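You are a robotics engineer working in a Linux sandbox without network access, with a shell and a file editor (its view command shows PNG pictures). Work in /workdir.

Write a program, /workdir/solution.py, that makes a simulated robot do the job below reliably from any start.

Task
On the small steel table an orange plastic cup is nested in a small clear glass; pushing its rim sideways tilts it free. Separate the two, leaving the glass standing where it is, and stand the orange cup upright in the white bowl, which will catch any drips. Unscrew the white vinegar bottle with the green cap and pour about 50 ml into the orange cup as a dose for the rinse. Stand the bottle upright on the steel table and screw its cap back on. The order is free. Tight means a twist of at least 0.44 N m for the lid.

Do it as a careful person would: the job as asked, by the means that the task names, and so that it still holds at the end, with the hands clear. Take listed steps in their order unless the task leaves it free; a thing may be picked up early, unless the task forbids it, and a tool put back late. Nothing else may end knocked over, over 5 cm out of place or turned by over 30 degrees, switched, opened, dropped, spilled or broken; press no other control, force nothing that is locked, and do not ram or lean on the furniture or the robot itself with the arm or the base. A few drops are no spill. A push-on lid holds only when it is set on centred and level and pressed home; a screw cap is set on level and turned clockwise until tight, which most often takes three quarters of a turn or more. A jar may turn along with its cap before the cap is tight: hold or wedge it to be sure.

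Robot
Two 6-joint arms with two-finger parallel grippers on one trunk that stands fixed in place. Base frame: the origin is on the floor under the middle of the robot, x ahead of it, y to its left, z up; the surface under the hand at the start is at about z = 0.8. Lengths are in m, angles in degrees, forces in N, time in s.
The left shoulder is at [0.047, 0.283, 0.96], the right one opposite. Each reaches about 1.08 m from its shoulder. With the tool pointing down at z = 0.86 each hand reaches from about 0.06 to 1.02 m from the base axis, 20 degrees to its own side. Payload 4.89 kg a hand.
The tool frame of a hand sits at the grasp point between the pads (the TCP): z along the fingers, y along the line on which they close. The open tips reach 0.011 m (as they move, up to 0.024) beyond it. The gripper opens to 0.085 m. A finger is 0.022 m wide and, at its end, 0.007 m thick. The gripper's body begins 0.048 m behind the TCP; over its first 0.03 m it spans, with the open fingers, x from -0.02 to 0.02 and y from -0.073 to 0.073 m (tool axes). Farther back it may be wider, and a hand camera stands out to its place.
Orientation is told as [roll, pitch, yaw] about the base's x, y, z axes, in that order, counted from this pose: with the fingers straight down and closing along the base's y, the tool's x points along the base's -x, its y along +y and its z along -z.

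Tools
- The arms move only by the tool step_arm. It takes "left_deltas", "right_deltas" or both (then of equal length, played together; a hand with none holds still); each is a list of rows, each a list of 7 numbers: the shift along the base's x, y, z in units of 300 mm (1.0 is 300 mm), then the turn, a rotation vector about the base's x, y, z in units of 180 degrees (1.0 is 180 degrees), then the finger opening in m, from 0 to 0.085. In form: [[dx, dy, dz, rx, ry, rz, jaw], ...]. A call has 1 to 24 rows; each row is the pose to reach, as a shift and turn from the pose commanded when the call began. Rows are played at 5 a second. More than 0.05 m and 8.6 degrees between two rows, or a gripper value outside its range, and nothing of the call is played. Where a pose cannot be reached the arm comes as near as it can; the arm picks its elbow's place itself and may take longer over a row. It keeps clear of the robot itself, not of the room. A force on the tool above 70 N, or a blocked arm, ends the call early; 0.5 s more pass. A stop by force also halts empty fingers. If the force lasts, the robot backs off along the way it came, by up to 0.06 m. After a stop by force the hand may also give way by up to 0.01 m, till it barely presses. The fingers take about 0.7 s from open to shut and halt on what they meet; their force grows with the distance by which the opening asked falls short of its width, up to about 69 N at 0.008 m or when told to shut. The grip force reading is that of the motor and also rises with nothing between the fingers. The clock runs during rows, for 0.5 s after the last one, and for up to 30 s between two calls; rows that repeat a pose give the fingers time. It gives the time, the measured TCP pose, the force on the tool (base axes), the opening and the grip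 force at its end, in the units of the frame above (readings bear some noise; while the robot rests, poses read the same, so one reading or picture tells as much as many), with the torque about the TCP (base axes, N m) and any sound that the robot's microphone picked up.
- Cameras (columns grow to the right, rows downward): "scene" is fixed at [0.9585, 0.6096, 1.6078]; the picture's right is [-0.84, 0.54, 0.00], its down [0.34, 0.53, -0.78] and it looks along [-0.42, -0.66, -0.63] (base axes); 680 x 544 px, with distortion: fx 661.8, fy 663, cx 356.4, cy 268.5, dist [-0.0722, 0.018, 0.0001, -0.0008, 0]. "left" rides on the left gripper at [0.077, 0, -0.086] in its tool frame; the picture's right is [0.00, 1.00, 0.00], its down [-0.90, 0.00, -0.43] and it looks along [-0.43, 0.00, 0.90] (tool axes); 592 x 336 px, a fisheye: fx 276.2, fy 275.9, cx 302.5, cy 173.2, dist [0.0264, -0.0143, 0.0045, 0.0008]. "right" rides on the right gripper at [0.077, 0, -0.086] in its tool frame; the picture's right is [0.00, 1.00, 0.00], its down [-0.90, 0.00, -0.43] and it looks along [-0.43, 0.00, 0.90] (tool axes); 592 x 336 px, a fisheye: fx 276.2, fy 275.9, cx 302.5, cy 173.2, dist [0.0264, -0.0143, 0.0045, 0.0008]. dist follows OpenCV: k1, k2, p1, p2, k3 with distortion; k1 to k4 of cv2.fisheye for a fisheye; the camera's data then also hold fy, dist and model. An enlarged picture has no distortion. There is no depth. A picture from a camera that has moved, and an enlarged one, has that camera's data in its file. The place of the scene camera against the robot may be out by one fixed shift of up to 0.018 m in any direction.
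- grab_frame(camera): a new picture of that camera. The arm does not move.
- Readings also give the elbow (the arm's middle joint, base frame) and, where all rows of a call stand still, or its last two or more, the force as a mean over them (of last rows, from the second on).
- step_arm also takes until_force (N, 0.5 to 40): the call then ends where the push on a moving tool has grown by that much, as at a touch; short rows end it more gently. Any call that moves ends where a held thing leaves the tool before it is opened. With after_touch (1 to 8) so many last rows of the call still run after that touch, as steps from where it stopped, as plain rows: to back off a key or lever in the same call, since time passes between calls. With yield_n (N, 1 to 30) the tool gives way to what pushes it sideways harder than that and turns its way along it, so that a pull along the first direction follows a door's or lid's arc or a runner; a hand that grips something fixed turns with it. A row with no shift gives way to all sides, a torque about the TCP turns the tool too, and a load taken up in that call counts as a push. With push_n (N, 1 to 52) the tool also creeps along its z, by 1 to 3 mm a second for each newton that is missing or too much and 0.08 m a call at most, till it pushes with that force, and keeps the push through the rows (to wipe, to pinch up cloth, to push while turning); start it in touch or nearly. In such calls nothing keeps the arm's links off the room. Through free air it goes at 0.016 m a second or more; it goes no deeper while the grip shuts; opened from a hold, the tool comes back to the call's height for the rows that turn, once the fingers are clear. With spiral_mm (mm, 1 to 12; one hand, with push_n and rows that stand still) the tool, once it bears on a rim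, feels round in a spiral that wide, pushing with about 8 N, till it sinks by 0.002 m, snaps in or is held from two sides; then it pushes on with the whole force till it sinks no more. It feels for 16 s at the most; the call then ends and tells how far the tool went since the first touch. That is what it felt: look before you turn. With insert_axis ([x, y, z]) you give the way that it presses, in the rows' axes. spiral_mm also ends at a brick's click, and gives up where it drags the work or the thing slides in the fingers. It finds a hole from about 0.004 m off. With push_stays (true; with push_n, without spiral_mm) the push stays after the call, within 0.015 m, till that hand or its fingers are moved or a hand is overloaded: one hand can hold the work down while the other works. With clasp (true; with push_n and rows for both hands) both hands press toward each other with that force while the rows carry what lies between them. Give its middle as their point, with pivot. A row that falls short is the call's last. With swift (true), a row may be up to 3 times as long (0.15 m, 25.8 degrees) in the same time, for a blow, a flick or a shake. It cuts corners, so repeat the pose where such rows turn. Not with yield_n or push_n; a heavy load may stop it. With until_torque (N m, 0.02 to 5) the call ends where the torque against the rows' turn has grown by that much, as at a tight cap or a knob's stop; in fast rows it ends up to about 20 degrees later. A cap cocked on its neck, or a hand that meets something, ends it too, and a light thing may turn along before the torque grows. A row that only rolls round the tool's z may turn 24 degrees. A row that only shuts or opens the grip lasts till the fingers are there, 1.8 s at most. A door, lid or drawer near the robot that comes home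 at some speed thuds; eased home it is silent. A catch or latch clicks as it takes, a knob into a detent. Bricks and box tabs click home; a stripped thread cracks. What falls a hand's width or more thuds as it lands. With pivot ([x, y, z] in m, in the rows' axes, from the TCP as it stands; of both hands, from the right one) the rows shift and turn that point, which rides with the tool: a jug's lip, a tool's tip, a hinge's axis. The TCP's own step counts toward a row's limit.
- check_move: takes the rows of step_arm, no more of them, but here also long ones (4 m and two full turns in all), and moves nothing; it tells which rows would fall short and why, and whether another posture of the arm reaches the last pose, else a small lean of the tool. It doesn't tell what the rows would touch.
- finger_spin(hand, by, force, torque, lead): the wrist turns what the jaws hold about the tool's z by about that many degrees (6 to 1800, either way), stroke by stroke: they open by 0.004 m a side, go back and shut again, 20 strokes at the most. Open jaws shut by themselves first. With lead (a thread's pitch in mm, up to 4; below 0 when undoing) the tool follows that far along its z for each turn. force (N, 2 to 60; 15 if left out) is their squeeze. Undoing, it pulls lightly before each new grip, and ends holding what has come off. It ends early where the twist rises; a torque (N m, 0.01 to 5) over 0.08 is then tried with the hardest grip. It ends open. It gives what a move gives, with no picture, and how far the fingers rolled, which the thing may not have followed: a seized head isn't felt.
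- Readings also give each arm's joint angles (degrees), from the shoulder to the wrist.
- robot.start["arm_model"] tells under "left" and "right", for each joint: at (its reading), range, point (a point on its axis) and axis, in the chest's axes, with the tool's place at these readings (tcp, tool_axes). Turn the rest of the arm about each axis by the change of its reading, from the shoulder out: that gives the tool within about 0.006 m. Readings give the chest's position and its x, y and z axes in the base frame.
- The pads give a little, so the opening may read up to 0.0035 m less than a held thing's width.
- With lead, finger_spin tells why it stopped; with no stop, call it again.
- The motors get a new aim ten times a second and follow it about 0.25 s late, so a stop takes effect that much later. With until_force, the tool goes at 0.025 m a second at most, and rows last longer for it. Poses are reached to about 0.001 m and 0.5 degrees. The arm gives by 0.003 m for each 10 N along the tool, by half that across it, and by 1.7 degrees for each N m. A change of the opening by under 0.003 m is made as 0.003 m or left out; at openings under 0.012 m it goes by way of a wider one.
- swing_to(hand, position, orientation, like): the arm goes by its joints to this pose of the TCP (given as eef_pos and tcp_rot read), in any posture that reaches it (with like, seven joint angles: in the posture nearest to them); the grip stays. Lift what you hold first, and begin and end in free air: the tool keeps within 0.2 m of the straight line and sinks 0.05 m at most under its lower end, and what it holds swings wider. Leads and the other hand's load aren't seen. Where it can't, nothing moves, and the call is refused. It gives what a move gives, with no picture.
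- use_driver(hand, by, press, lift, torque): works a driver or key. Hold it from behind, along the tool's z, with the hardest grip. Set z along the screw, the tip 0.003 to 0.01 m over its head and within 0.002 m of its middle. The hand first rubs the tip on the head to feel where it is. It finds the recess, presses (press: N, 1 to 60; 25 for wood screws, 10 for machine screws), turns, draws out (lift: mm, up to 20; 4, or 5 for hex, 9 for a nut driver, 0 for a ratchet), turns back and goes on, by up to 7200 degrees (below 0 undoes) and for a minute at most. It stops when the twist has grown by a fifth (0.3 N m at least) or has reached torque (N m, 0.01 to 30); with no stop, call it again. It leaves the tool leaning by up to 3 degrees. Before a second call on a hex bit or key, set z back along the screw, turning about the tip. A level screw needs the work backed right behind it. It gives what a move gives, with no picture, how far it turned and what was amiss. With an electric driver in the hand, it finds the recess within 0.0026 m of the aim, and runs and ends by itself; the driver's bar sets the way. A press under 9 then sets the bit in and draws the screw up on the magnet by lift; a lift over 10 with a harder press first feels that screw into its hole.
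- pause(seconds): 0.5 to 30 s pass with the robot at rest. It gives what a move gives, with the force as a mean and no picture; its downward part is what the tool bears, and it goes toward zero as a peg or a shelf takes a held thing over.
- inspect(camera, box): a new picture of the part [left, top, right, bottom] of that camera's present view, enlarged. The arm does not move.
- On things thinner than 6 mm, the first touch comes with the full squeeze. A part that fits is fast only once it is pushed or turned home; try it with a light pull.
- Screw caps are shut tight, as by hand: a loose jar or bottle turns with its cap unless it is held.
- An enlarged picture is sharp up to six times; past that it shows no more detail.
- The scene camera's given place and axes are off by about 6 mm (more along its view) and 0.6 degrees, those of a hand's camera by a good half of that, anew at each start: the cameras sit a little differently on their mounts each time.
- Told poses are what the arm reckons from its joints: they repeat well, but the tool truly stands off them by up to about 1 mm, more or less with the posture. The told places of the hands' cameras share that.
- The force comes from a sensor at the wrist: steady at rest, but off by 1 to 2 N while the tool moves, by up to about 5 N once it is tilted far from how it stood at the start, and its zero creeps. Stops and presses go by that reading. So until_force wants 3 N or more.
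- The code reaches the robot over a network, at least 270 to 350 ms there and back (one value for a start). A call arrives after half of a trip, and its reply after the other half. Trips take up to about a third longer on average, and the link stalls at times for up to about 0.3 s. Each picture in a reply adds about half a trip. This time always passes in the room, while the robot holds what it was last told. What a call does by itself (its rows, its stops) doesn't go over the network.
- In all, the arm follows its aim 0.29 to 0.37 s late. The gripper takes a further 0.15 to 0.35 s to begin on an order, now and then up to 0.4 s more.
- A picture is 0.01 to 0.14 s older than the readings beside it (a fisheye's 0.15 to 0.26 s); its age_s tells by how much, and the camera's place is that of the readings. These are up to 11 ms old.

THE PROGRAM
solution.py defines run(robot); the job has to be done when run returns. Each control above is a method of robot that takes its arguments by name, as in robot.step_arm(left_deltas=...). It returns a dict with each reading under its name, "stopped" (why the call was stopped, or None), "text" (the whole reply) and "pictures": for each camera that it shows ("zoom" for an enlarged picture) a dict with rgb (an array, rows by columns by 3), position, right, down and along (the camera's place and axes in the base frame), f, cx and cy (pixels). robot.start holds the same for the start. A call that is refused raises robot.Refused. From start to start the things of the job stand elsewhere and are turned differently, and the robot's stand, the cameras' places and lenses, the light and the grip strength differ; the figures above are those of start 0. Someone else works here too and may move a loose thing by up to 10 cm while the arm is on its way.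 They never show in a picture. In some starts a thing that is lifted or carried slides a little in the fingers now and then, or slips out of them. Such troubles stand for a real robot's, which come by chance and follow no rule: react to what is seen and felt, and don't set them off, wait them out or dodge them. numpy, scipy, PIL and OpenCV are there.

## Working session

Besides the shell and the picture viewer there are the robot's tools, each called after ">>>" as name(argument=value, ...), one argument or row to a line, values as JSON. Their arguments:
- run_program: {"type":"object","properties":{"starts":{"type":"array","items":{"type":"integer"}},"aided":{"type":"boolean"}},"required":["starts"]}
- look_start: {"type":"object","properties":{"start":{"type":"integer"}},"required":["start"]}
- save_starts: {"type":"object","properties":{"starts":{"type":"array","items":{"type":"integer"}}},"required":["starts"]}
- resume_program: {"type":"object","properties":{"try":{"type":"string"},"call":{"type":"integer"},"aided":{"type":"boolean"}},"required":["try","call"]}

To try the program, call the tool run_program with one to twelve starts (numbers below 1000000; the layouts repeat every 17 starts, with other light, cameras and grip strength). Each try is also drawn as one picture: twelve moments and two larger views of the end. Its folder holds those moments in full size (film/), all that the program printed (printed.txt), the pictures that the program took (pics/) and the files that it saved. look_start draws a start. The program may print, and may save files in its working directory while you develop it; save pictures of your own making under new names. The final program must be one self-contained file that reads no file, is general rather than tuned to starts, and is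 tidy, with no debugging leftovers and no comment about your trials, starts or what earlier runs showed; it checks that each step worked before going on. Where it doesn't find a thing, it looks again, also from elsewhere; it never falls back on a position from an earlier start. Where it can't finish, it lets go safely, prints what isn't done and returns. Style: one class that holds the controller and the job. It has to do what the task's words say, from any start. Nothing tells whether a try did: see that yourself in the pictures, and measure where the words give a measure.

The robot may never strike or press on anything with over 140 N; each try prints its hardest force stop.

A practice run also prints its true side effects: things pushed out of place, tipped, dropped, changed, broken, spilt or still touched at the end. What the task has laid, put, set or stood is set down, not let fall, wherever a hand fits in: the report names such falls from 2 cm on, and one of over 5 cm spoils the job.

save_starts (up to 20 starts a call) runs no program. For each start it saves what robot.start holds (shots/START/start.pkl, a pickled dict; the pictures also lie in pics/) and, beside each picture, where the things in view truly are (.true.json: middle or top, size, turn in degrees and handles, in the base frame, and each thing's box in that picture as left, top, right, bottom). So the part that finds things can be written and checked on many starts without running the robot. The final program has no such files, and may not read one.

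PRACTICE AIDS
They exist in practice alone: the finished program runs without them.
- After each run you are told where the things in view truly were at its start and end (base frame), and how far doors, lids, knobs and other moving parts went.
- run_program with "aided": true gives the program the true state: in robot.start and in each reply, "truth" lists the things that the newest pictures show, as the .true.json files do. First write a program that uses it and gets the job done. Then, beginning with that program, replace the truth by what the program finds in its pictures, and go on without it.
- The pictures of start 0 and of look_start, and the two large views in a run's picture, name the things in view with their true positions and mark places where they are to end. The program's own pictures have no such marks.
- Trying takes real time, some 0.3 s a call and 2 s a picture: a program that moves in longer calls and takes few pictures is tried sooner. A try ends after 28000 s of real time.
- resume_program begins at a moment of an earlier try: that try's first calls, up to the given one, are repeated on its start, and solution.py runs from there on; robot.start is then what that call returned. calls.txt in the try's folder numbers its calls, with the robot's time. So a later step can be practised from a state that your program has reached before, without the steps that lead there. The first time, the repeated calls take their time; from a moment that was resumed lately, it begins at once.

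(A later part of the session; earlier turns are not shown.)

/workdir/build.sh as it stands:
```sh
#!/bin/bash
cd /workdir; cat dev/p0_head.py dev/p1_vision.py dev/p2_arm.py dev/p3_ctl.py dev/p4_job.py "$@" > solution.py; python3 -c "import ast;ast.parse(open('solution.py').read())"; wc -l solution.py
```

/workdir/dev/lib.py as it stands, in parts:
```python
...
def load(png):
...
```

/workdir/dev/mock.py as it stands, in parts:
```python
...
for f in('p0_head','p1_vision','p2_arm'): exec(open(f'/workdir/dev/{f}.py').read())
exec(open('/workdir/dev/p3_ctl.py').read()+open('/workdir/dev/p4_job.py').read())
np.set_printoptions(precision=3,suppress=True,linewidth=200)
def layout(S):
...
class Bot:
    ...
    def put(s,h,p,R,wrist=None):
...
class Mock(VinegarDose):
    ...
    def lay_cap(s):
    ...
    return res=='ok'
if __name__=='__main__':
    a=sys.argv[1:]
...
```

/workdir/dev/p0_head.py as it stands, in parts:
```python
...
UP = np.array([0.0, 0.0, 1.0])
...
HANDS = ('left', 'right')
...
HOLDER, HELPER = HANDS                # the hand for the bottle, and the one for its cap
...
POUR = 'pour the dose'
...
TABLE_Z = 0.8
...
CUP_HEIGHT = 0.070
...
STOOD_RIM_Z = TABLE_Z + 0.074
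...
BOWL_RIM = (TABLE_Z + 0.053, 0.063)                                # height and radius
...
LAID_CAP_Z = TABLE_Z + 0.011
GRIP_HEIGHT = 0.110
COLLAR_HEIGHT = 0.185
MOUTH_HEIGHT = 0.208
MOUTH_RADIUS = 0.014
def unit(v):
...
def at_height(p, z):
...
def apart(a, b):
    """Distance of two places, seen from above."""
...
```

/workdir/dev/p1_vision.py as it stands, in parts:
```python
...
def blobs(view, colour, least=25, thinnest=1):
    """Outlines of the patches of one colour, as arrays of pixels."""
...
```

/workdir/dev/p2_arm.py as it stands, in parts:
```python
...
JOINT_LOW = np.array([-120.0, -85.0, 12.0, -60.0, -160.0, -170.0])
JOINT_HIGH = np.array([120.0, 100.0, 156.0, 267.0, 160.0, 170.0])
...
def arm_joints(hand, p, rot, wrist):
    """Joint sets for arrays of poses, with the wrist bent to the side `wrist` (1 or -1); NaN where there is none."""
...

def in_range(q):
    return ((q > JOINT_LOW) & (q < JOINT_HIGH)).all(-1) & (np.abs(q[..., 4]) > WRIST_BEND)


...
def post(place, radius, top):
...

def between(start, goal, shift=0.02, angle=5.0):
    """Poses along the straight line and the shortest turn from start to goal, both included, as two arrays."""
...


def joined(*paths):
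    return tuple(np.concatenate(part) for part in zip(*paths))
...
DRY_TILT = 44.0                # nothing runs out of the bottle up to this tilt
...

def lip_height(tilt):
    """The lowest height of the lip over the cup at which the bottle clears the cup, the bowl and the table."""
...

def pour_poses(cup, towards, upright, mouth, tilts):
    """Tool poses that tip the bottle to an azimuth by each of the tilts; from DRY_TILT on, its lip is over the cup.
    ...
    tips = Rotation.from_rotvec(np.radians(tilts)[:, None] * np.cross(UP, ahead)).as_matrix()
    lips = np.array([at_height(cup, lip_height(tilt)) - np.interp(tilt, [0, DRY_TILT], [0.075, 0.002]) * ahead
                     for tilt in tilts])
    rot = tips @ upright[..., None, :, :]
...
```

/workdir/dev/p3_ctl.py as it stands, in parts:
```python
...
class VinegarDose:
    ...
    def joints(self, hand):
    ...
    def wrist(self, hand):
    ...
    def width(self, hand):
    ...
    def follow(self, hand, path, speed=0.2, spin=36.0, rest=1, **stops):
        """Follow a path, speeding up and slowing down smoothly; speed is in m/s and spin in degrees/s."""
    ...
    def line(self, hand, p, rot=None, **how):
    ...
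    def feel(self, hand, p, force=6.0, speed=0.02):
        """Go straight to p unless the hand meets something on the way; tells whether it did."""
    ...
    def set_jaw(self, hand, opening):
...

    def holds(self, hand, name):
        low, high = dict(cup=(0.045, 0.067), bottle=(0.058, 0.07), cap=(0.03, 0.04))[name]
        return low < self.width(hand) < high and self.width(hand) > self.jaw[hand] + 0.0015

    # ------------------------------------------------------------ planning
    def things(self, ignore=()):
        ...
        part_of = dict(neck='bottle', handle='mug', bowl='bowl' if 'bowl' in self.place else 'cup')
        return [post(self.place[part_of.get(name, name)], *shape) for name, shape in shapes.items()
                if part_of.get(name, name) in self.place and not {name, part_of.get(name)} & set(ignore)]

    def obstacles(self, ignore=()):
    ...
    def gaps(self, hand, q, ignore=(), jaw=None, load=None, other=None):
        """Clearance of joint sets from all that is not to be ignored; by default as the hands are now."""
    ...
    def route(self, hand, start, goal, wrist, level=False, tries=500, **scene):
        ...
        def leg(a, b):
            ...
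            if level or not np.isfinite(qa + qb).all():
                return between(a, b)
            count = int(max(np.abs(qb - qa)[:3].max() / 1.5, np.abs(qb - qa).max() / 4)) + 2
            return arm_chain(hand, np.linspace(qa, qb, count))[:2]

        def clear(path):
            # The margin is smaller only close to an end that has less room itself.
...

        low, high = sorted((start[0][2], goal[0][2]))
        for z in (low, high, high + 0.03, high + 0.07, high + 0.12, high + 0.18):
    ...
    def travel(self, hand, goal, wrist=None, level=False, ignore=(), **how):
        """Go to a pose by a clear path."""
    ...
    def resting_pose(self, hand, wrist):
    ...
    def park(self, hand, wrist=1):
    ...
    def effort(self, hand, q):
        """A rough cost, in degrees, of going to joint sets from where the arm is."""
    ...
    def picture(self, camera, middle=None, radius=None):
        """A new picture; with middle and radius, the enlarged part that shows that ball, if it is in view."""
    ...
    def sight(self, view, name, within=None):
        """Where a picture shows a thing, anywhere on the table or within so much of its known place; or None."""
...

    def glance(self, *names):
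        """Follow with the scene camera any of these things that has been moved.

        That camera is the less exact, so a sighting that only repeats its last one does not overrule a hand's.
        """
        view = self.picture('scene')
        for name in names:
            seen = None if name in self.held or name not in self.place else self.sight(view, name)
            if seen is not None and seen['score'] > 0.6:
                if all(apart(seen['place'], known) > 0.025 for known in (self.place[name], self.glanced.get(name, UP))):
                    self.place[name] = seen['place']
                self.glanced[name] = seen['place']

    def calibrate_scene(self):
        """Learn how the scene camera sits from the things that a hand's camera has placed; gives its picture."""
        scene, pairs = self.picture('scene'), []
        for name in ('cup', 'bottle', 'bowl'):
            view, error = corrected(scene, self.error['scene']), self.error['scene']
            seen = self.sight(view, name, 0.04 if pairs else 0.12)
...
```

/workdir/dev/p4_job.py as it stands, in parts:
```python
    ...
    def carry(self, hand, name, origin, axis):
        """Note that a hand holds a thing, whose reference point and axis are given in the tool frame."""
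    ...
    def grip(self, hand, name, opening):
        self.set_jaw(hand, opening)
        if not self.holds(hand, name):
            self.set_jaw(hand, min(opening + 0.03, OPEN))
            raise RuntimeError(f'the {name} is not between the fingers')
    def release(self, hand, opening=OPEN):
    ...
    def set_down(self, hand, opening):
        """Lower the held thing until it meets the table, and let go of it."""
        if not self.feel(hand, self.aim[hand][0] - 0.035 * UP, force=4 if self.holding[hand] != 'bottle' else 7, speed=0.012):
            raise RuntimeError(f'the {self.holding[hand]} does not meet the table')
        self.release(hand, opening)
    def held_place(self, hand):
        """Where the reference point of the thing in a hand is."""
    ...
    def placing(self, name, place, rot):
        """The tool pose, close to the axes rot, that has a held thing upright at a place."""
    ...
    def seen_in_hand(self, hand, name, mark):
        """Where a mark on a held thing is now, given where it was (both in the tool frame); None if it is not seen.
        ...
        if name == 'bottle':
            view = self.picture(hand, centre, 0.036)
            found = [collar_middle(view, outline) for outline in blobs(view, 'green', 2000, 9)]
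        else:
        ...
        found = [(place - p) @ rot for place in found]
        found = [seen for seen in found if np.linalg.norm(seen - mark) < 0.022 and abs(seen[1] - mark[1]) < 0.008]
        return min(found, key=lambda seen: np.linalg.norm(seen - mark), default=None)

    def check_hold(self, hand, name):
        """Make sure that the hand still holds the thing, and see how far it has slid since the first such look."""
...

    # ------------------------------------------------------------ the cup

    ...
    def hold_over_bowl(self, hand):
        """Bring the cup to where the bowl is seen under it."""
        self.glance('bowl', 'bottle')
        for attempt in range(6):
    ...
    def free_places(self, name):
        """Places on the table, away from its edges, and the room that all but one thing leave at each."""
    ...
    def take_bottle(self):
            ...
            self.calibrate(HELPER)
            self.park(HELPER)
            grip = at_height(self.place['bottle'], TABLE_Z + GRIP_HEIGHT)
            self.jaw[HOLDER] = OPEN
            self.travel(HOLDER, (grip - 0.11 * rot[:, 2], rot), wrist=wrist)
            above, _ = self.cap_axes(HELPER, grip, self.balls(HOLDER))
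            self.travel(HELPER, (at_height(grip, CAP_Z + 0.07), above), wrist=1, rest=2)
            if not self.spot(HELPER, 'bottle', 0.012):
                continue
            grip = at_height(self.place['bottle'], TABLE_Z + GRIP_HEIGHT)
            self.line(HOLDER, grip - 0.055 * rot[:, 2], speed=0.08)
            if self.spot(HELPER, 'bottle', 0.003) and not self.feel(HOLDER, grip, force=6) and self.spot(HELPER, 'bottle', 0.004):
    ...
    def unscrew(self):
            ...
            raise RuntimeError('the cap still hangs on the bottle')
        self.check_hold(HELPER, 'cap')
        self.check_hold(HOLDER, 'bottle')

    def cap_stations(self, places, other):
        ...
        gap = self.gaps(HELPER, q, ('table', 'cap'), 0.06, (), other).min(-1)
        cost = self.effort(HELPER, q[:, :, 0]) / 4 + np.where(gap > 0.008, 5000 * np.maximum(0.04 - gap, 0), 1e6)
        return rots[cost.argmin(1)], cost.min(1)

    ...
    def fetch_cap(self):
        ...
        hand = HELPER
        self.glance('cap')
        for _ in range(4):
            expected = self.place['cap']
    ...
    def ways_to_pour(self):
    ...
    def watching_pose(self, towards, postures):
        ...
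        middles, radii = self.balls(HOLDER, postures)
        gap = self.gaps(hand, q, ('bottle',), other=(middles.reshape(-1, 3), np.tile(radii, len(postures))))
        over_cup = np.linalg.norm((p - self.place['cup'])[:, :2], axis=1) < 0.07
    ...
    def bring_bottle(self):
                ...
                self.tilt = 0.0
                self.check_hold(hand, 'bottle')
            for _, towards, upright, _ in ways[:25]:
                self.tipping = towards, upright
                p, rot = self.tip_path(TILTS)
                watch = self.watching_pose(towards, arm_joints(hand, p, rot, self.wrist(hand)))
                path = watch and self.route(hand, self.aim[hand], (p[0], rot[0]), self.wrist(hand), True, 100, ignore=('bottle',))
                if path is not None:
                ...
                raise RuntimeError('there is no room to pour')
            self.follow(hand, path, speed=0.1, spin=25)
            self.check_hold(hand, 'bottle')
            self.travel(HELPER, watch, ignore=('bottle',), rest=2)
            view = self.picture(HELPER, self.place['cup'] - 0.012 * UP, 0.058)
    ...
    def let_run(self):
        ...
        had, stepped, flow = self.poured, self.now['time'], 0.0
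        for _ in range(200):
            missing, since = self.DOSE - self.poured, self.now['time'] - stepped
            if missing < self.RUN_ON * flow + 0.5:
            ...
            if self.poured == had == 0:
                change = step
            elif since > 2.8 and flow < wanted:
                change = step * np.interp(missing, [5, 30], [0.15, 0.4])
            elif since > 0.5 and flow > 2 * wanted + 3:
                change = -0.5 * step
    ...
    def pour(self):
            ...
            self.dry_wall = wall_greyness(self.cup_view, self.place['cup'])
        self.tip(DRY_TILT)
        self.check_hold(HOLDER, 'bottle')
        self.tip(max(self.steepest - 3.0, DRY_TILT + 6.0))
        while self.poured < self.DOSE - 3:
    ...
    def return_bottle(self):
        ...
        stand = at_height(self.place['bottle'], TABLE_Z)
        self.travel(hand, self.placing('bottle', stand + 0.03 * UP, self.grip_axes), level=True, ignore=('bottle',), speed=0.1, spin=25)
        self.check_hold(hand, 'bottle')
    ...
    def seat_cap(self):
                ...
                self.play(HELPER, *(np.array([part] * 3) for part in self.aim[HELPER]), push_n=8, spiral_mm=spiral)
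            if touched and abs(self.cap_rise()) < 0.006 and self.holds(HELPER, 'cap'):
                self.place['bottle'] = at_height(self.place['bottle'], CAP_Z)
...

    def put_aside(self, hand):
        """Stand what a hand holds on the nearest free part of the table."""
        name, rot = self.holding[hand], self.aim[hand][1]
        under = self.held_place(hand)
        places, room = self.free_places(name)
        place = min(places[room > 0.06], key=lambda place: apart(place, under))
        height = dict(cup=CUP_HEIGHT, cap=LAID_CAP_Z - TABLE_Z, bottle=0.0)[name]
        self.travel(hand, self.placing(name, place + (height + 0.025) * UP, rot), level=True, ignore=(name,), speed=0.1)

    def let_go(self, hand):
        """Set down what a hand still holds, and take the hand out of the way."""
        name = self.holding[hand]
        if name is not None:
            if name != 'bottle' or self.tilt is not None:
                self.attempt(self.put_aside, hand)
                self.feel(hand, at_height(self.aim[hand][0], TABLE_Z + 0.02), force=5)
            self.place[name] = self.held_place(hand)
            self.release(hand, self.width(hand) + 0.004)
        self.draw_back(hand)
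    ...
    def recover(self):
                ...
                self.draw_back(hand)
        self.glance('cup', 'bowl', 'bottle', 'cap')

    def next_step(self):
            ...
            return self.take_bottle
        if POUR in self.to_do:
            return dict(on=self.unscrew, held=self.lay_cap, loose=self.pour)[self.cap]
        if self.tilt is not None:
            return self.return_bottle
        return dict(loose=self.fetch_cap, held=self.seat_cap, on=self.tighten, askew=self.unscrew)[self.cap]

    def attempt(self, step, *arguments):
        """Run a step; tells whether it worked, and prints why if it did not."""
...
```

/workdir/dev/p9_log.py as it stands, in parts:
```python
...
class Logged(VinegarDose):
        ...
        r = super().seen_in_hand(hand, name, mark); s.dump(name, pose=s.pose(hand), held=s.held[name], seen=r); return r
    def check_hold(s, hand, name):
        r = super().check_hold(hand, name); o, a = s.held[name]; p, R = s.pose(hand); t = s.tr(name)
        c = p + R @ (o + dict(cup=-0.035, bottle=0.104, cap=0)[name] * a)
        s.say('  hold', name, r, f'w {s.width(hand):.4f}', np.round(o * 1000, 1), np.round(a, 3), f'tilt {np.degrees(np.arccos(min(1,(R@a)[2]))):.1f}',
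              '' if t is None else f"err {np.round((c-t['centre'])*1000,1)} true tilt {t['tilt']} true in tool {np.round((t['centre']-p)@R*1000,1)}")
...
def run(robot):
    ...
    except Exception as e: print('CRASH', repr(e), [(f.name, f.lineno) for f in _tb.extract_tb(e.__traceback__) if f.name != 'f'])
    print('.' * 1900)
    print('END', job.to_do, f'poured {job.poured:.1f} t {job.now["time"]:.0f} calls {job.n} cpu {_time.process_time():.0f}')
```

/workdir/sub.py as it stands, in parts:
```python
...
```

View /tmp/a.png

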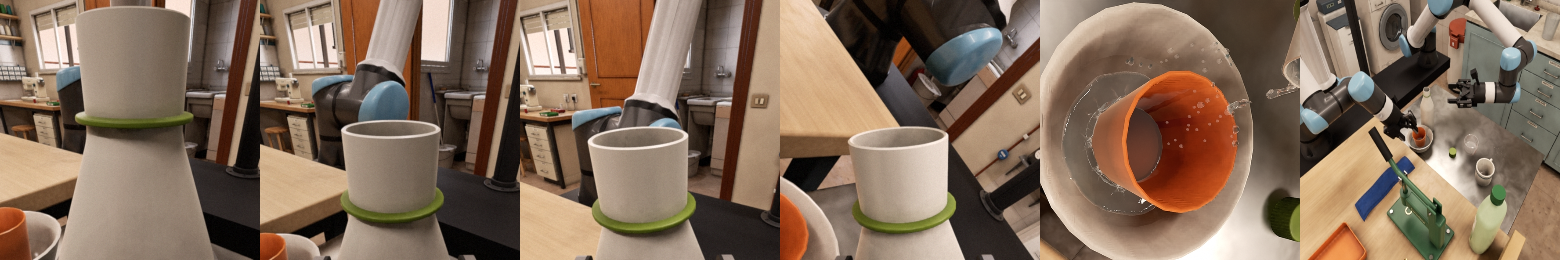

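```bash
cd /workdir; cat > dev/replay.py <<'E'
# load a saved state into the kinematic mock: m=restore('020_start106',83)
exec(open('/workdir/dev/mock.py').read().split("if __name__")[0])
def restore(run,n,wrist=None):
    s=pickle.load(open(f'/workdir/runs/{run}/s{n:03d}.pkl','rb')); S=int(run.split('start')[1])%17
    st,tab,P=layout(S); bot=Bot(st); m=Mock(bot,tab,{k:v for k,v in s['place'].items() if k in('bottle','cup','bowl','mug')})
    m.P.setdefault('bowl',m.P.get('cup')); m.__dict__.update({k:v for k,v in s.items() if k in m.__dict__})
    for h in HANDS:
        w=(wrist or {}).get(h,1); bot.put(h,*s['aim'][h],w); bot.r[h+'_width']={'cap':0.0355,'bottle':0.065,'cup':0.06}.get(s['holding'][h],s['jaw'][h])
    m.now=bot.r; return m
E
cat > /tmp/t.py <<'E'
exec(open('/workdir/dev/replay.py').read())
m=restore('020_start106',83)
print(m.joints('left'),m.joints('right'),m.aim['left'][1][:,2])
def route(hand,start,goal,wrist,level=False,tries=500,**sc):
    print('goal',goal[0],arm_joints(hand,*goal,wrist))
    for z in (start[0][2],start[0][2]+0.07):
        a,b=(at_height(start[0],z),start[1]),(at_height(goal[0],z),goal[1])
        path=joined(between(start,a),between(a,b),between(b,goal)); q=arm_joints(hand,*path,wrist)
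        print(m.gaps(hand,q,**sc), q[:,5].round())
    raise SystemExit
m.route=route
m.lay_cap()
E
python3 /tmp/t.py
```

```text
[ 1.046 39.984 90.639 47.239 49.144  4.34 ] [  42.386   23.384   74.146   97.454   90.307 -147.814] [-0.763 -0.64  -0.087]
goal [ 0.605 -0.008  0.858] [ 25.846  34.245  88.454 122.95   90.192 145.846]
[ 0.011  0.011  0.011  0.011  0.015  0.025 -1.    -1.    -1.     0.07   0.07   0.07   0.07   0.07   0.07   0.07   0.07   0.07   0.07   0.07   0.056  0.044  0.037  0.025] [-148. -148. -148. -154. -161. -168. -175.  179.  172.  166.  159.  152.  146.  146.  146.  146.  146.  146.  146.  146.  146.  146.  146.  146.]
[ 0.011  0.028  0.046  0.048  0.048  0.048  0.067  0.07   0.07  -1.    -1.    -1.     0.07   0.07   0.07   0.07   0.07   0.07   0.07   0.07   0.07   0.07   0.07   0.07   0.07   0.07   0.069  0.055
  0.044  0.036  0.025] [-148. -148. -148. -148. -148. -148. -154. -161. -168. -175.  179.  172.  166.  159.  152.  146.  146.  146.  146.  146.  146.  146.  146.  146.  146.  146.  146.  146.  146.  146.  146.]
```

```bash
cd /workdir; ls runs/020_start20/s*.pkl | tr '\n' ' '; tail -5 runs/020_start20/calls.txt; cat > /tmp/t.py <<'E'
exec(open('/workdir/dev/replay.py').read())
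m=restore('020_start20',43)
print(m.place, m.aim['right'][0], m.joints('right'))
m.put_aside('right'); m.line('right',m.aim['right'][0]-0.025*UP)
m.place['cup']=m.held_place('right'); m.release('right',0.064); print(m.aim['right'][0], m.gaps('right',m.joints('right')[None]))
m.draw_back('right'); print(m.aim['right'][0],m.joints('right'), m.gaps('right',m.joints('right')[None]), m.gaps('right',arm_joints('right',*m.resting_pose('right',1),1)[None]))
m.park('right'); print('ok')
E
python3 /tmp/t.py 2>&1 | tail
```

```text
runs/020_start20/s000.pkl runs/020_start20/s018.pkl runs/020_start20/s031.pkl runs/020_start20/s035.pkl runs/020_start20/s039.pkl runs/020_start20/s043.pkl 48 76.9 s step_arm
49 79.6 s step_arm
50 81.5 s step_arm
51 83.2 s step_arm
52 86.0 s step_arm
    ~~~~~~~~~~~^^^^^^^^^
  File "<string>", line 1118, in draw_back
  File "<string>", line 102, in line
  File "<string>", line 64, in follow
  File "<string>", line 98, in follow
  File "<string>", line 73, in play
  File "<string>", line 46, in call
  File "<string>", line 29, in step_arm
  File "<string>", line 20, in put
Exception: mock: right out of range [18.493 72.178  6.901 79.079 90.    63.493] at [ 0.861 -0.011  0.922]
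```

```bash
cd /workdir; cat > /tmp/ed3.py <<'E'
import sys; sys.path.insert(0,'/workdir')
from sub import *
A,C,J='p2_arm.py','p3_ctl.py','p4_job.py'
cut(A,"def between(","def joined(",'''def between(start, goal, long_way=False):
    """Poses along the straight line and the shortest turn (or the other way round) from start to goal, as two arrays."""
    spin = Rotation.from_matrix(goal[1] @ start[1].T).as_rotvec()
    if long_way:
        spin -= 2 * np.pi * unit(spin)
    count = int(max(np.linalg.norm(goal[0] - start[0]) / 0.015, np.degrees(np.linalg.norm(spin)) / 5)) + 2
    s = np.linspace(0, 1, count)[:, None]
    return start[0] + s * (goal[0] - start[0]), Rotation.from_rotvec(s * spin).as_matrix() @ start[1]


''')
cut(A,"def lip_height(tilt):","def pour_poses",'''def lip_place(cup, ahead, tilt):
    """Where the lip is at a tilt: as low as lets the bottle clear the cup, the bowl and the table."""
    back = np.interp(tilt, [0, DRY_TILT], [0.108, 0.002])
    along = np.linspace(0, MOUTH_HEIGHT, 53)
    bulge = np.interp(along, [0, 0.02, 0.028, 0.075], [MOUTH_RADIUS, 0.017, 0.017, 0.033]) - MOUTH_RADIUS
    sin, cos = np.sin(np.radians(tilt)), np.cos(np.radians(tilt))
    under = np.interp(back + along * sin - bulge * cos, [0.036, 0.048, 0.074, 0.087],
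                      [STOOD_RIM_Z, BOWL_RIM[0], BOWL_RIM[0], TABLE_Z + 0.010])
    return at_height(cup - back * ahead, max((under + along * cos + bulge * sin).max() + 0.015, STOOD_RIM_Z + 0.021))


''')
sub(A,'''np.array([at_height(cup, lip_height(tilt)) - np.interp(tilt, [0, DRY_TILT], [0.075, 0.002]) * ahead
                     for tilt in tilts])''','''np.array([lip_place(cup, ahead, tilt) for tilt in tilts])''')
sub(C,'''    def holds(self, hand, name):
        low, high = dict(cup=(0.045, 0.067), bottle=(0.058, 0.07), cap=(0.03, 0.04))[name]
        return low < self.width(hand) < high and self.width(hand) > self.jaw[hand] + 0.0015
''','''    def holds(self, hand):
        """Whether something keeps the fingers from the opening asked."""
        return self.width(hand) > self.jaw[hand] + 0.0015
''')
sub(C,'''                return between(a, b)
''','''                return between(a, b, long_way=abs(qb[5] - qa[5]) > 200 and np.trace(a[1].T @ b[1]) < 2.9
                               and np.abs(np.diff(arm_joints(hand, *between(a, b), wrist)[:, 5])).max() > 180)
''')
sub(C,'''between(a, b, long_way=abs(qb[5] - qa[5]) > 200 and np.trace(a[1].T @ b[1]) < 2.9
                               and np.abs(np.diff(arm_joints(hand, *between(a, b), wrist)[:, 5])).max() > 180)
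''','''between(a, b, long_way=(np.abs(np.diff(arm_joints(hand, *between(a, b), wrist)[:, 5])) > 180).any())
''')
cut(C,"        def clear(path):","        low, high = sorted(",'''        def margin(p, end, gap):
            """The margin is smaller only close to an end that has less room itself, and most so straight over it."""
            far, aside = np.linalg.norm(p - end, axis=1), np.linalg.norm((p - end)[:, :2], axis=1)
            return np.clip(gap - 0.003 + 0.15 * np.maximum(far - 0.05, 0), np.minimum(gap - 0.003 + aside / 2, 0.01), 0.025)

        def clear(path):
            q = arm_joints(hand, *path, wrist)
            need = np.minimum(margin(path[0], start[0], ends[0]), margin(path[0], goal[0], ends[1]))
            return (np.abs(np.diff(q, axis=0)) < 45).all() and (self.gaps(hand, q, **scene) >= need).all()

''')
cut(C,"    def glance(self","    def calibrate_scene",'''    def glance(self, *names):
        """Follow with the scene camera any of these things that has been moved a little way.

        That camera is the less exact, so a sighting that only repeats its last one does not overrule a hand's.
        It cannot make out the collar of the open bottle.
        """
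        view = self.picture('scene')
        for name in names:
            if name in self.held or name not in self.place or name == 'bottle' and self.cap != 'on':
                continue
            seen = self.sight(view, name)
            if seen is not None and seen['score'] > 0.6:
                place = seen['place']
                if 0.025 < apart(place, self.place[name]) < 0.13 and apart(place, self.glanced.get(name, UP)) > 0.025:
                    self.place[name] = place
                self.glanced[name] = place

''')
sub(J,'''        if not self.holds(hand, name):
            self.set_jaw(hand, min(''','''        low, high = dict(cup=(0.045, 0.067), bottle=(0.058, 0.07), cap=(0.03, 0.04))[name]
        if not (self.holds(hand) and low < self.width(hand) < high):
            self.set_jaw(hand, min(''')
sub(J,'''        if not self.feel(hand, self.aim[hand][0] - 0.035 * UP, force=4 if self.holding[hand] != 'bottle' else 7, speed=0.012):
''','''        force, reach = (7, 0.055) if self.holding[hand] == 'bottle' else (4, 0.035)
        if not self.feel(hand, self.aim[hand][0] - reach * UP, force, speed=0.012):
''')
sub(J,'''            view = self.picture(hand, centre, 0.036)
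            found = [collar_middle''','''            view = self.picture(hand, centre - 0.01 * up, 0.042)
            found = [collar_middle''')
sub(J,"blobs(view, 'green', 2000, 9)","blobs(view, 'green', 1400, 7)")
sub(J,'''        found = [seen for seen in found if np.linalg.norm(seen - mark) < 0.022 and abs(seen[1] - mark[1]) < 0.008]
''','''        limits = (0.045, 0.008, 0.022) if name == 'bottle' else (0.018, 0.008, 0.02)
        found = [seen for seen in found if (np.abs(seen - mark) < limits).all()]
''')
cut(J,"    def check_hold(self","    # ------------------------------------------------------------ the cup",'''    def slide(self, hand, name):
        """How far the mark on a held thing is from where it is believed to be; None if it is not seen.

        The first look after gripping only teaches how far the camera is out on it.
        """
        if not self.holds(hand):
            raise RuntimeError(f'the {name} has slipped out of the fingers')
        origin, axis = self.held[name]
        mark = origin + COLLAR_HEIGHT * (name == 'bottle') * axis
        seen = self.seen_in_hand(hand, name, mark + self.bias.get(name, 0.0))
        return None if seen is None else (seen - self.bias.setdefault(name, seen - mark) - mark) * (1, 0, 1)

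    def check_hold(self, hand, name):
        """Make sure that the hand still holds the thing, and follow it if it has slid. The bottle also turns as it slides."""
        slide = self.slide(hand, name)
        if slide is not None:
            origin, axis = self.held[name]
            if name == 'bottle':
                turned = unit(axis + 0.8 * (slide - (slide @ axis) * axis) / (COLLAR_HEIGHT - GRIP_HEIGHT))
                origin, axis = origin + COLLAR_HEIGHT * (axis - turned), turned
            self.carry(hand, name, origin + slide, axis)
        return slide is not None

    def check_bottle(self):
        """Make sure that the bottle sits well enough in the fingers to pour from it."""
        if self.tilt > DRY_TILT:
            slide = self.slide(HOLDER, 'bottle')
            astray = slide is not None and np.linalg.norm(slide) > 0.008
        else:
            seen = self.check_hold(HOLDER, 'bottle')
            foot, axis = self.held['bottle']
            astray = np.linalg.norm(foot + GRIP_HEIGHT * axis) > 0.015 if seen else 'bottle' in self.bias
        if astray:
            raise RuntimeError('the bottle has slid in the fingers')

''')
sub(J,"self.glance('bowl', 'bottle')","self.glance('bottle')")
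sub(J,'''        self.check_hold(HELPER, 'cap')
        self.check_hold(HOLDER, 'bottle')
''','''        self.check_hold(HELPER, 'cap')
''')
sub(J,"cost = self.effort(HELPER, q[:, :, 0]) / 4 + np.where(gap > 0.008, 5000 * np.maximum(0.04 - gap, 0), 1e6)\n        return rots[cost.argmin(1)], cost.min(1)",
      "effort = self.effort(HELPER, q[:, :, 0])\n        cost = effort / 4 + np.where(gap > 0.008, 5000 * np.maximum(0.04 - gap, 0), 1e6)\n        return rots[(cost + effort).argmin(1)], cost.min(1)")
sub(J,"        self.glance('cap')\n","")
sub(J,'''        self.park(HELPER)
        for _ in range(4):
            self.glance('cup')
            ways = self.ways_to_pour()
            if self.tilt is None:
                self.line(hand, self.aim[hand][0] + 0.03 * UP, speed=0.04)
                self.tilt = 0.0
                self.check_hold(hand, 'bottle')
''','''        self.park(HELPER)
        self.check_hold(hand, 'bottle')
        for _ in range(4):
            self.glance('cup')
            ways = self.ways_to_pour()
            if self.tilt is None:
                self.tilt = 0.0
                self.line(hand, self.aim[hand][0] + 0.025 * UP, speed=0.04)
                self.check_bottle()
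''')
sub(J,'''            self.follow(hand, path, speed=0.1, spin=25)
            self.check_hold(hand, 'bottle')
''','''            self.follow(hand, path, speed=0.1, spin=25)
            self.check_bottle()
''')
sub(J,'''        self.tip(DRY_TILT)
        self.check_hold(HOLDER, 'bottle')
''','''        self.tip(DRY_TILT)
        self.check_bottle()
''')
sub(J,'''        for _ in range(200):
            missing, since''','''        for count in range(200):
            missing, since''')
sub(J,'''                change = step
''','''                change = step
                if count % 3 == 0:
                    self.check_bottle()
''')
sub(J,'''        self.check_hold(hand, 'bottle')
        self.line(hand, *self.placing('bottle', stand + 0.015 * UP, self.grip_axes), speed=0.04, rest=0)
''','''        self.check_hold(hand, 'bottle')
        self.line(hand, *self.placing('bottle', stand + 0.025 * UP, self.grip_axes), speed=0.04, spin=10, rest=0)
''')
sub(J,"self.placing('bottle', stand + 0.03 * UP, self.grip_axes), level=True, ignore=('bottle',), speed=0.1, spin=25)","self.placing('bottle', stand + 0.025 * UP, self.grip_axes), level=True,\n                    ignore=('bottle',), speed=0.1, spin=25)")
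sub(J,"and self.holds(HELPER, 'cap'):","and self.holds(HELPER):")
sub(J,'''            name = self.holding[hand]
            if name is not None and not self.holds(hand, name):
''','''            if self.holding[hand] is not None and not self.holds(hand):
''')
sub(J,"self.glance('cup', 'bowl', 'bottle', 'cap')","self.glance('cup', 'bottle')")
sub(J,'''        if POUR in self.to_do:
            return dict(on=self.unscrew, held=self.lay_cap, loose=self.pour)[self.cap]
        if self.tilt is not None:
            return self.return_bottle
''','''        if self.tilt is not None:
            return self.return_bottle
        if POUR in self.to_do:
            return dict(on=self.unscrew, held=self.lay_cap, loose=self.pour)[self.cap]
''')
cut(J,"    def put_aside(self","    def let_go(",'''    def put_aside(self, hand):
        """Hold what is in a hand close over the nearest free part of the table."""
        name = self.holding[hand]
        places, room = self.free_places(name)
        height = dict(cup=CUP_HEIGHT, cap=LAID_CAP_Z - TABLE_Z, bottle=0.0)[name]
        p, rot = self.placing(name, places + (height + 0.025) * UP, self.aim[hand][1])
        gap = self.gaps(hand, arm_joints(hand, p[:, None] + np.outer([0, 0.06], UP), rot, self.wrist(hand)), (name,))
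        nearest = min(p[(room > 0.06) & (gap.min(1) > 0.005)], key=lambda place: apart(place, self.aim[hand][0]))
        self.travel(hand, (nearest, rot), level=True, ignore=(name,), speed=0.1)

''')
L='p9_log.py'
sub(L,'''    def check_hold(s, hand, name):
        r = super().check_hold(hand, name); o, a''','''    def slide(s, hand, name):
        r = super().slide(hand, name); o, a''')
sub(L,"s.say('  hold', name, r, f'w","s.say('  hold', name, r if r is None else np.round(r * 1000, 1), f'w")
sub(L,"    print('.' * 1900)\n","    print(' ' * 1900 + '|')\n")
E
python3 /tmp/ed3.py && ./build.sh dev/p9_log.py && export OMP_NUM_THREADS=1 && (python3 dev/mock.py 0 1 2 3 4 5 6 7 8 > /tmp/m1.txt & python3 dev/mock.py 9 10 11 12 13 14 15 16 > /tmp/m2.txt; wait; cat /tmp/m1.txt /tmp/m2.txt | sed 's/None.*C \[[^]]*\]//' | cut -c1-200)
```

```text
1885 solution.py
0  ok | cup:l lean 0 w-1 az 10 dip 5 (1.4s) cap [ 0.137 -0.055] to 75 az 5 | t 400 calls 212 cpu 4
1  ok | cup:l lean 0 w1 az -110 dip 5 (1.7s) cap [ 0.05  -0.135] to 315 az -115 | t 387 calls 207 cpu 4
2  ok | cup:l lean 0 w-1 az -50 dip 5 (0.7s) cap [0.134 0.167] to 270 az -20 | t 396 calls 212 cpu 3
3  ok | cup:r lean 0 w-1 az -10 dip 5 (1.0s) cap [ 0.16  -0.133] to 60 az -10 | t 395 calls 213 cpu 3
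4  ok | cup:l lean 0 none w1 az -140 dip 5 (0.9s) MOVE [0.4  0.13] w1 az -140 dip 5 (0.9s) cap [ 0.2   -0.128] to 285 az -145 | t 431 calls 231 cpu 5
5  ok | cup:r lean 0 w-1 az -50 dip 5 (1.6s) cap [ 0.173 -0.027] to 45 az -25 | t 394 calls 211 cpu 4
6  ok | cup:l lean 0 w1 az -140 dip 5 (1.0s) cap [ 0.199 -0.042] to 255 az -175 | t 397 calls 211 cpu 3
7  ok | cup:r lean 0 w-1 az -30 dip 5 (1.0s) cap [0.182 0.037] to 60 az -10 | t 403 calls 218 cpu 3
8  ok | cup:l lean 0 w1 az -140 dip 5 (0.8s) cap [-0.071 -0.103] to 300 az -130 | t 385 calls 209 cpu 2
9  ok | cup:l lean 0 w-1 az -10 dip 5 (1.2s) cap [0.143 0.158] to 75 az 5 | t 408 calls 216 cpu 4
10  ok | cup:l lean 0 w1 az -130 dip 5 (0.8s) cap [-0.057 -0.126] to 300 az -130 | t 385 calls 209 cpu 3
11  ok | cup:r lean 0 w1 az -130 dip 5 (1.2s) cap [ 0.017 -0.139] to 255 az -175 | t 391 calls 207 cpu 3
12  ok | cup:l lean 0 w1 az -130 dip 5 (1.0s) cap [ 0.16  -0.079] to 285 az -145 | t 387 calls 208 cpu 3
13  ok | cup:r lean 0 w1 az -140 dip 5 (1.0s) cap [ 0.067 -0.149] to 270 az -160 | t 385 calls 207 cpu 3
14  ok | cup:l lean 0 w1 az -130 dip 5 (0.9s) cap [-0.082 -0.099] to 315 az -115 | t 383 calls 207 cpu 2
15  ok | cup:l lean 0 w1 az -130 dip 5 (1.0s) cap [ 0.165 -0.082] to 300 az -130 | t 393 calls 211 cpu 3
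16  ok | cup:l lean 0 w1 az -140 dip 5 (0.8s) cap [ 0.225 -0.008] to 300 az -130 | t 386 calls 209 cpu 2
```

```bash
cd /workdir; python3 - <<'E'
import pickle,glob,numpy as np
s=pickle.load(open('shots/0/start.pkl','rb'))
m=s['arm_model']['right']
print([ (j['range']) for j in (m['joints'] if 'joints' in m else m) if isinstance(j,dict)] or m)
r=[]
for f in glob.glob('runs/0[12][09]_*/d*_cap.pkl'):
    d=pickle.load(open(f,'rb')); r.append(d['now']['right_joint angles'][6])
print(np.sort(np.unique(np.round(r))))
E
sed -n '/def route/,/def travel/p' dev/p3_ctl.py
```

```text
{'at': [16.49, -5.07, 0.0, 79.52, 74.38, 89.98, 16.54], 'range': [[-170.0, 170.0], [-95.0, 112.0], [0.0, 0.0], [2.0, 164.0], [-66.0, 273.0], [-170.0, 170.0], [-175.0, 175.0]], 'point': [[0.06, -0.42, 0.0], [0.0208, -0.2877, 0.0], [0.0208, -0.2877, 0.0], [0.022, -0.424, 0.4233], [0.3841, -0.3167, 0.5284], [0.348, -0.195, 0.5284], [0.4438, -0.1666, 0.4283]], 'axis': [[0.0, 0.0, 1.0], [-0.2839, 0.9588, 0.0], [0.0, 0.0, 0.0], [-0.2839, 0.9588, 0.0], [0.2839, -0.9588, 0.0], [-0.9588, -0.2839, 0.0012], [-0.0013, 0.0, -1.0]], 'slides': [False, False, False, False, False, False, False], 'tcp': [0.4436, -0.1666, 0.2863], 'tool_axes': [[-1.0, 0.0007, 0.0013], [0.0007, 1.0, 0.0], [-0.0013, 0.0, -1.0]]}
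[-166. -164. -161. -158. -156. -155. -154. -153. -152. -151. -150. -148.
 -146. -145. -144. -140. -136. -126. -116. -115.  -92.  -87.  -86.  -76.
  -69.  -57.  -56.  -24.  -20.  -17.  -14.  -11.   -8.   -7.   -6.   -5.
   -4.   -3.    2.    4.    5.    7.    8.    9.   10.   14.   22.   89.
  143.  146.]
    def route(self, hand, start, goal, wrist, level=False, tries=500, **scene):
        """A clear path between two poses, or None. With level, the tool only turns about the vertical.

        Where no path straight across at some height is clear, trees of random legs grow from both ends until they meet.
        """
        ends = self.gaps(hand, np.array([arm_joints(hand, *end, wrist) for end in (start, goal)]), **scene)
        if ends[1] < 0:
            return None

        def leg(a, b):
            qa, qb = arm_joints(hand, *a, wrist), arm_joints(hand, *b, wrist)
            if level or not np.isfinite(qa + qb).all():
                return between(a, b, long_way=(np.abs(np.diff(arm_joints(hand, *between(a, b), wrist)[:, 5])) > 180).any())
            count = int(max(np.abs(qb - qa)[:3].max() / 1.5, np.abs(qb - qa).max() / 4)) + 2
            return arm_chain(hand, np.linspace(qa, qb, count))[:2]

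        def margin(p, end, gap):
            """The margin is smaller only close to an end that has less room itself, and most so straight over it."""
            far, aside = np.linalg.norm(p - end, axis=1), np.linalg.norm((p - end)[:, :2], axis=1)
            return np.clip(gap - 0.003 + 0.15 * np.maximum(far - 0.05, 0), np.minimum(gap - 0.003 + aside / 2, 0.01), 0.025)

        def clear(path):
            q = arm_joints(hand, *path, wrist)
            need = np.minimum(margin(path[0], start[0], ends[0]), margin(path[0], goal[0], ends[1]))
            return (np.abs(np.diff(q, axis=0)) < 45).all() and (self.gaps(hand, q, **scene) >= need).all()

        low, high = sorted((start[0][2], goal[0][2]))
        for z in (low, high, high + 0.03, high + 0.07, high + 0.12, high + 0.18):
            a, b = ((at_height(p, max(p[2], z)), rot) for p, rot in (start, goal))
            if clear(path := joined(between(start, a), leg(a, b), between(b, goal))):
                return path
        trees = [[start]], [[goal]]
        for k in range(tries):
            near, far = trees[k % 2], trees[1 - k % 2]
            chain = near[int(len(near) * self.random.random() ** 2)]
            towards = self.random.uniform(0, 0.5) * (far[0][0][0] - chain[-1][0])
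            spin = Rotation.from_rotvec(self.random.normal(0, 0.3, 3) * (UP if level else 1)).as_matrix()
            via = chain[-1][0] + towards + self.random.normal(0, 0.06, 3), spin @ chain[-1][1]
            if not clear(leg(chain[-1], via)):
                continue
            near.append(chain + [via])
            for other in far[:1] + sorted(far[1:], key=lambda other: np.linalg.norm(other[-1][0] - via[0]))[:2]:
                if clear(leg(via, other[-1])):
                    poses = (near[-1] + other[::-1])[::-1 if k % 2 else 1]
                    return joined(*(leg(a, b) for a, b in zip(poses, poses[1:])))
        return None

    def travel(self, hand, goal, wrist=None, level=False, ignore=(), **how):
```

```bash
cd /workdir; cat > /tmp/ed4.py <<'E'
import sys; sys.path.insert(0,'/workdir')
from sub import *
A,C,J='p2_arm.py','p3_ctl.py','p4_job.py'
sub(C,'''        ends = self.gaps(hand, np.array([arm_joints(hand, *end, wrist) for end in (start, goal)]), **scene)
        if ends[1] < 0:
            return None

''','''        first, last = (arm_joints(hand, *end, wrist) for end in (start, goal))
        slack = np.nan_to_num(1.5 * np.abs(out_of_range(first)))

        def room(q):
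            """Clearance of joint sets; a joint that starts outside its working range may stay that far out."""
            return self.gaps(hand, q - np.clip(out_of_range(q), -slack, slack), **scene)

        ends = np.maximum(room(np.array([first, last])), -0.02)
        if ends[1] < 0:
            return None

''')
sub(C,"and (self.gaps(hand, q, **scene) >= need).all()","and (room(q) >= need).all()")
sub(A,'''def in_range(q):
''','''def out_of_range(q):
    return q - np.clip(q, JOINT_LOW + 0.1, JOINT_HIGH - 0.1)


def in_range(q):
''')
E
python3 /tmp/ed4.py && ./build.sh dev/p9_log.py && export OMP_NUM_THREADS=1 && (python3 dev/mock.py r 0 48 > /tmp/m1.txt & python3 dev/mock.py r 48 96 > /tmp/m2.txt; wait; cat /tmp/m1.txt /tmp/m2.txt | grep -v ' ok .*' | cut -c1-260; grep -c LONG /tmp/m1.txt /tmp/m2.txt;  grep -c MOVE /tmp/m1.txt /tmp/m2.txt); awk -F'[][ ]' '$2>=72 && $2<=92' runs/020_start100/printed.txt | cut -c1-150; grep -E '^ *7[5-9]\b' runs/020_start100/calls.txt
```

```text
1896 solution.py
6 6 cup B [0.477 0.018] W [0.433 0.203] C [0.701 0.127] FAIL there is no clear way for the right arm @ return_bottle>park>travel | cup:l lean 0 w1 az -130 dip 5 (1.3s) cap [ 0.199 -0.016] to 270 az -160 | t 302 calls 173 cpu 6
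47
48
/tmp/m1.txt:0
/tmp/m2.txt:0
/tmp/m1.txt:3
/tmp/m2.txt:3
[73 164 r412]    hold cap True w 0.0352 [-0. -0. 12.] [ 0.002  0.002 -1.   ] tilt 0.0 err [-0.5  0.1  0.2] true tilt 0 true in tool [ 0.4  0.2 12.2]
[74 164 r416]    hold bottle True w 0.0637 [-109.7    2.1   10.8] [ 0.996 -0.003 -0.091] tilt 0.4 err [-1.5  1.8 -0.2] true tilt 0 true in tool [-5.9 
[74 164 r416] lay_cap
[75 164 r420]    see cup scene None [ 0.583 -0.019  0.874] sc 0.77 dz 0.0 err [-1.  1.]
[77 171 r441]    hold cap True w 0.0352 [-1.5 -0.  13.3] [ 0.002  0.002 -1.   ] tilt 0.2 err [-1.3  0.3 -1.4] true tilt 0 true in tool [-0.1  0.3 11.9
[78 174 r446]  !! stop: stopped in row 5 (right hand): the held thing left the tool; the commanded pose is now the measured  | heard: None
[78 174 r446]  !! raised RuntimeError('the right arm was stopped: stopped in row 5 (right hand): the held thing left the tool; the commanded pose is n
[78 174 r446] !! recover
[83 182 r470]   see cup scene None [ 0.583 -0.019  0.874] sc 0.81 dz 0.0 err [-1.  1.]
[83 182 r470]   see cap scene None [0.6493 0.1532 0.811 ] sc 0.88 dz -45.3 err [-1.7  0.2]
[84 182 r473] !! after {'bottle': ([0.483, 0.24, 0.904], 0, 84), 'cup': ([0.584, -0.02, 0.839], 0, 84), 'cap': ([0.651, 0.153, 0.811], 0, 84)}
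[84 182 r473] pour
[84 182 r473]  bring_bottle
[87 191 r492]     see cup scene None [ 0.583 -0.019  0.874] sc 0.80 dz 0.0 err [-1.  1.]
[89 194 r500]     hold bottle True w 0.0637 [-110.     2.1   10.1] [ 0.997 -0.003 -0.082] tilt 0.5 err [-0.6  1.7 -0.1] true tilt 0 true in tool [-6.1
[91 199 r512]     hold bottle True w 0.0637 [-109.1    2.1   10.6] [ 0.996 -0.003 -0.088] tilt 0.4 err [-1.4  1.6 -0.7] true tilt 0 true in tool [-4.8
75 165.2 s grab_frame
76 171.2 s step_arm
77 171.6 s inspect
78 173.9 s step_arm
79 176.3 s pause
```

```bash
cd /workdir; cat > /tmp/ed5.py <<'E'
import sys; sys.path.insert(0,'/workdir')
from sub import *
A,C,J='p2_arm.py','p3_ctl.py','p4_job.py'
sub(C,'''        return [post(self.place[part_of.get(name, name)], *shape) for name, shape in shapes.items()
                if part_of.get(name, name) in self.place and not {name, part_of.get(name)} & set(ignore)]
''','''        absent = {*ignore} if self.tilt is None else {*ignore, 'bottle'}
        return [post(self.place[part_of.get(name, name)], *shape) for name, shape in shapes.items()
                if part_of.get(name, name) in self.place and not {name, part_of.get(name)} & absent]
''')
sub(J,"self.travel(HELPER, watch, ignore=('bottle',), rest=2)","self.travel(HELPER, watch, rest=2)")
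sub(J,"self.wrist(hand), True, 100, ignore=('bottle',))","self.wrist(hand), True, 100)")
sub(J,"gap = self.gaps(hand, q, ('bottle',), other=(middles","gap = self.gaps(hand, q, other=(middles")
sub(J,"level=True,\n                    ignore=('bottle',), speed=0.1, spin=25)","level=True, speed=0.1, spin=25)")
sub(J,"            self.place[name] = self.held_place(hand)\n","            self.place[name], self.tilt = self.held_place(hand), None if name == 'bottle' else self.tilt\n")
E
python3 /tmp/ed5.py && ./build.sh dev/p9_log.py && export OMP_NUM_THREADS=1 && (python3 dev/mock.py r 0 30 > /tmp/m1.txt & python3 dev/mock.py r 96 126 > /tmp/m2.txt; wait; cat /tmp/m1.txt /tmp/m2.txt | grep -v ' ok .*' | cut -c1-260)
```

```text
1896 solution.py
30
30
```

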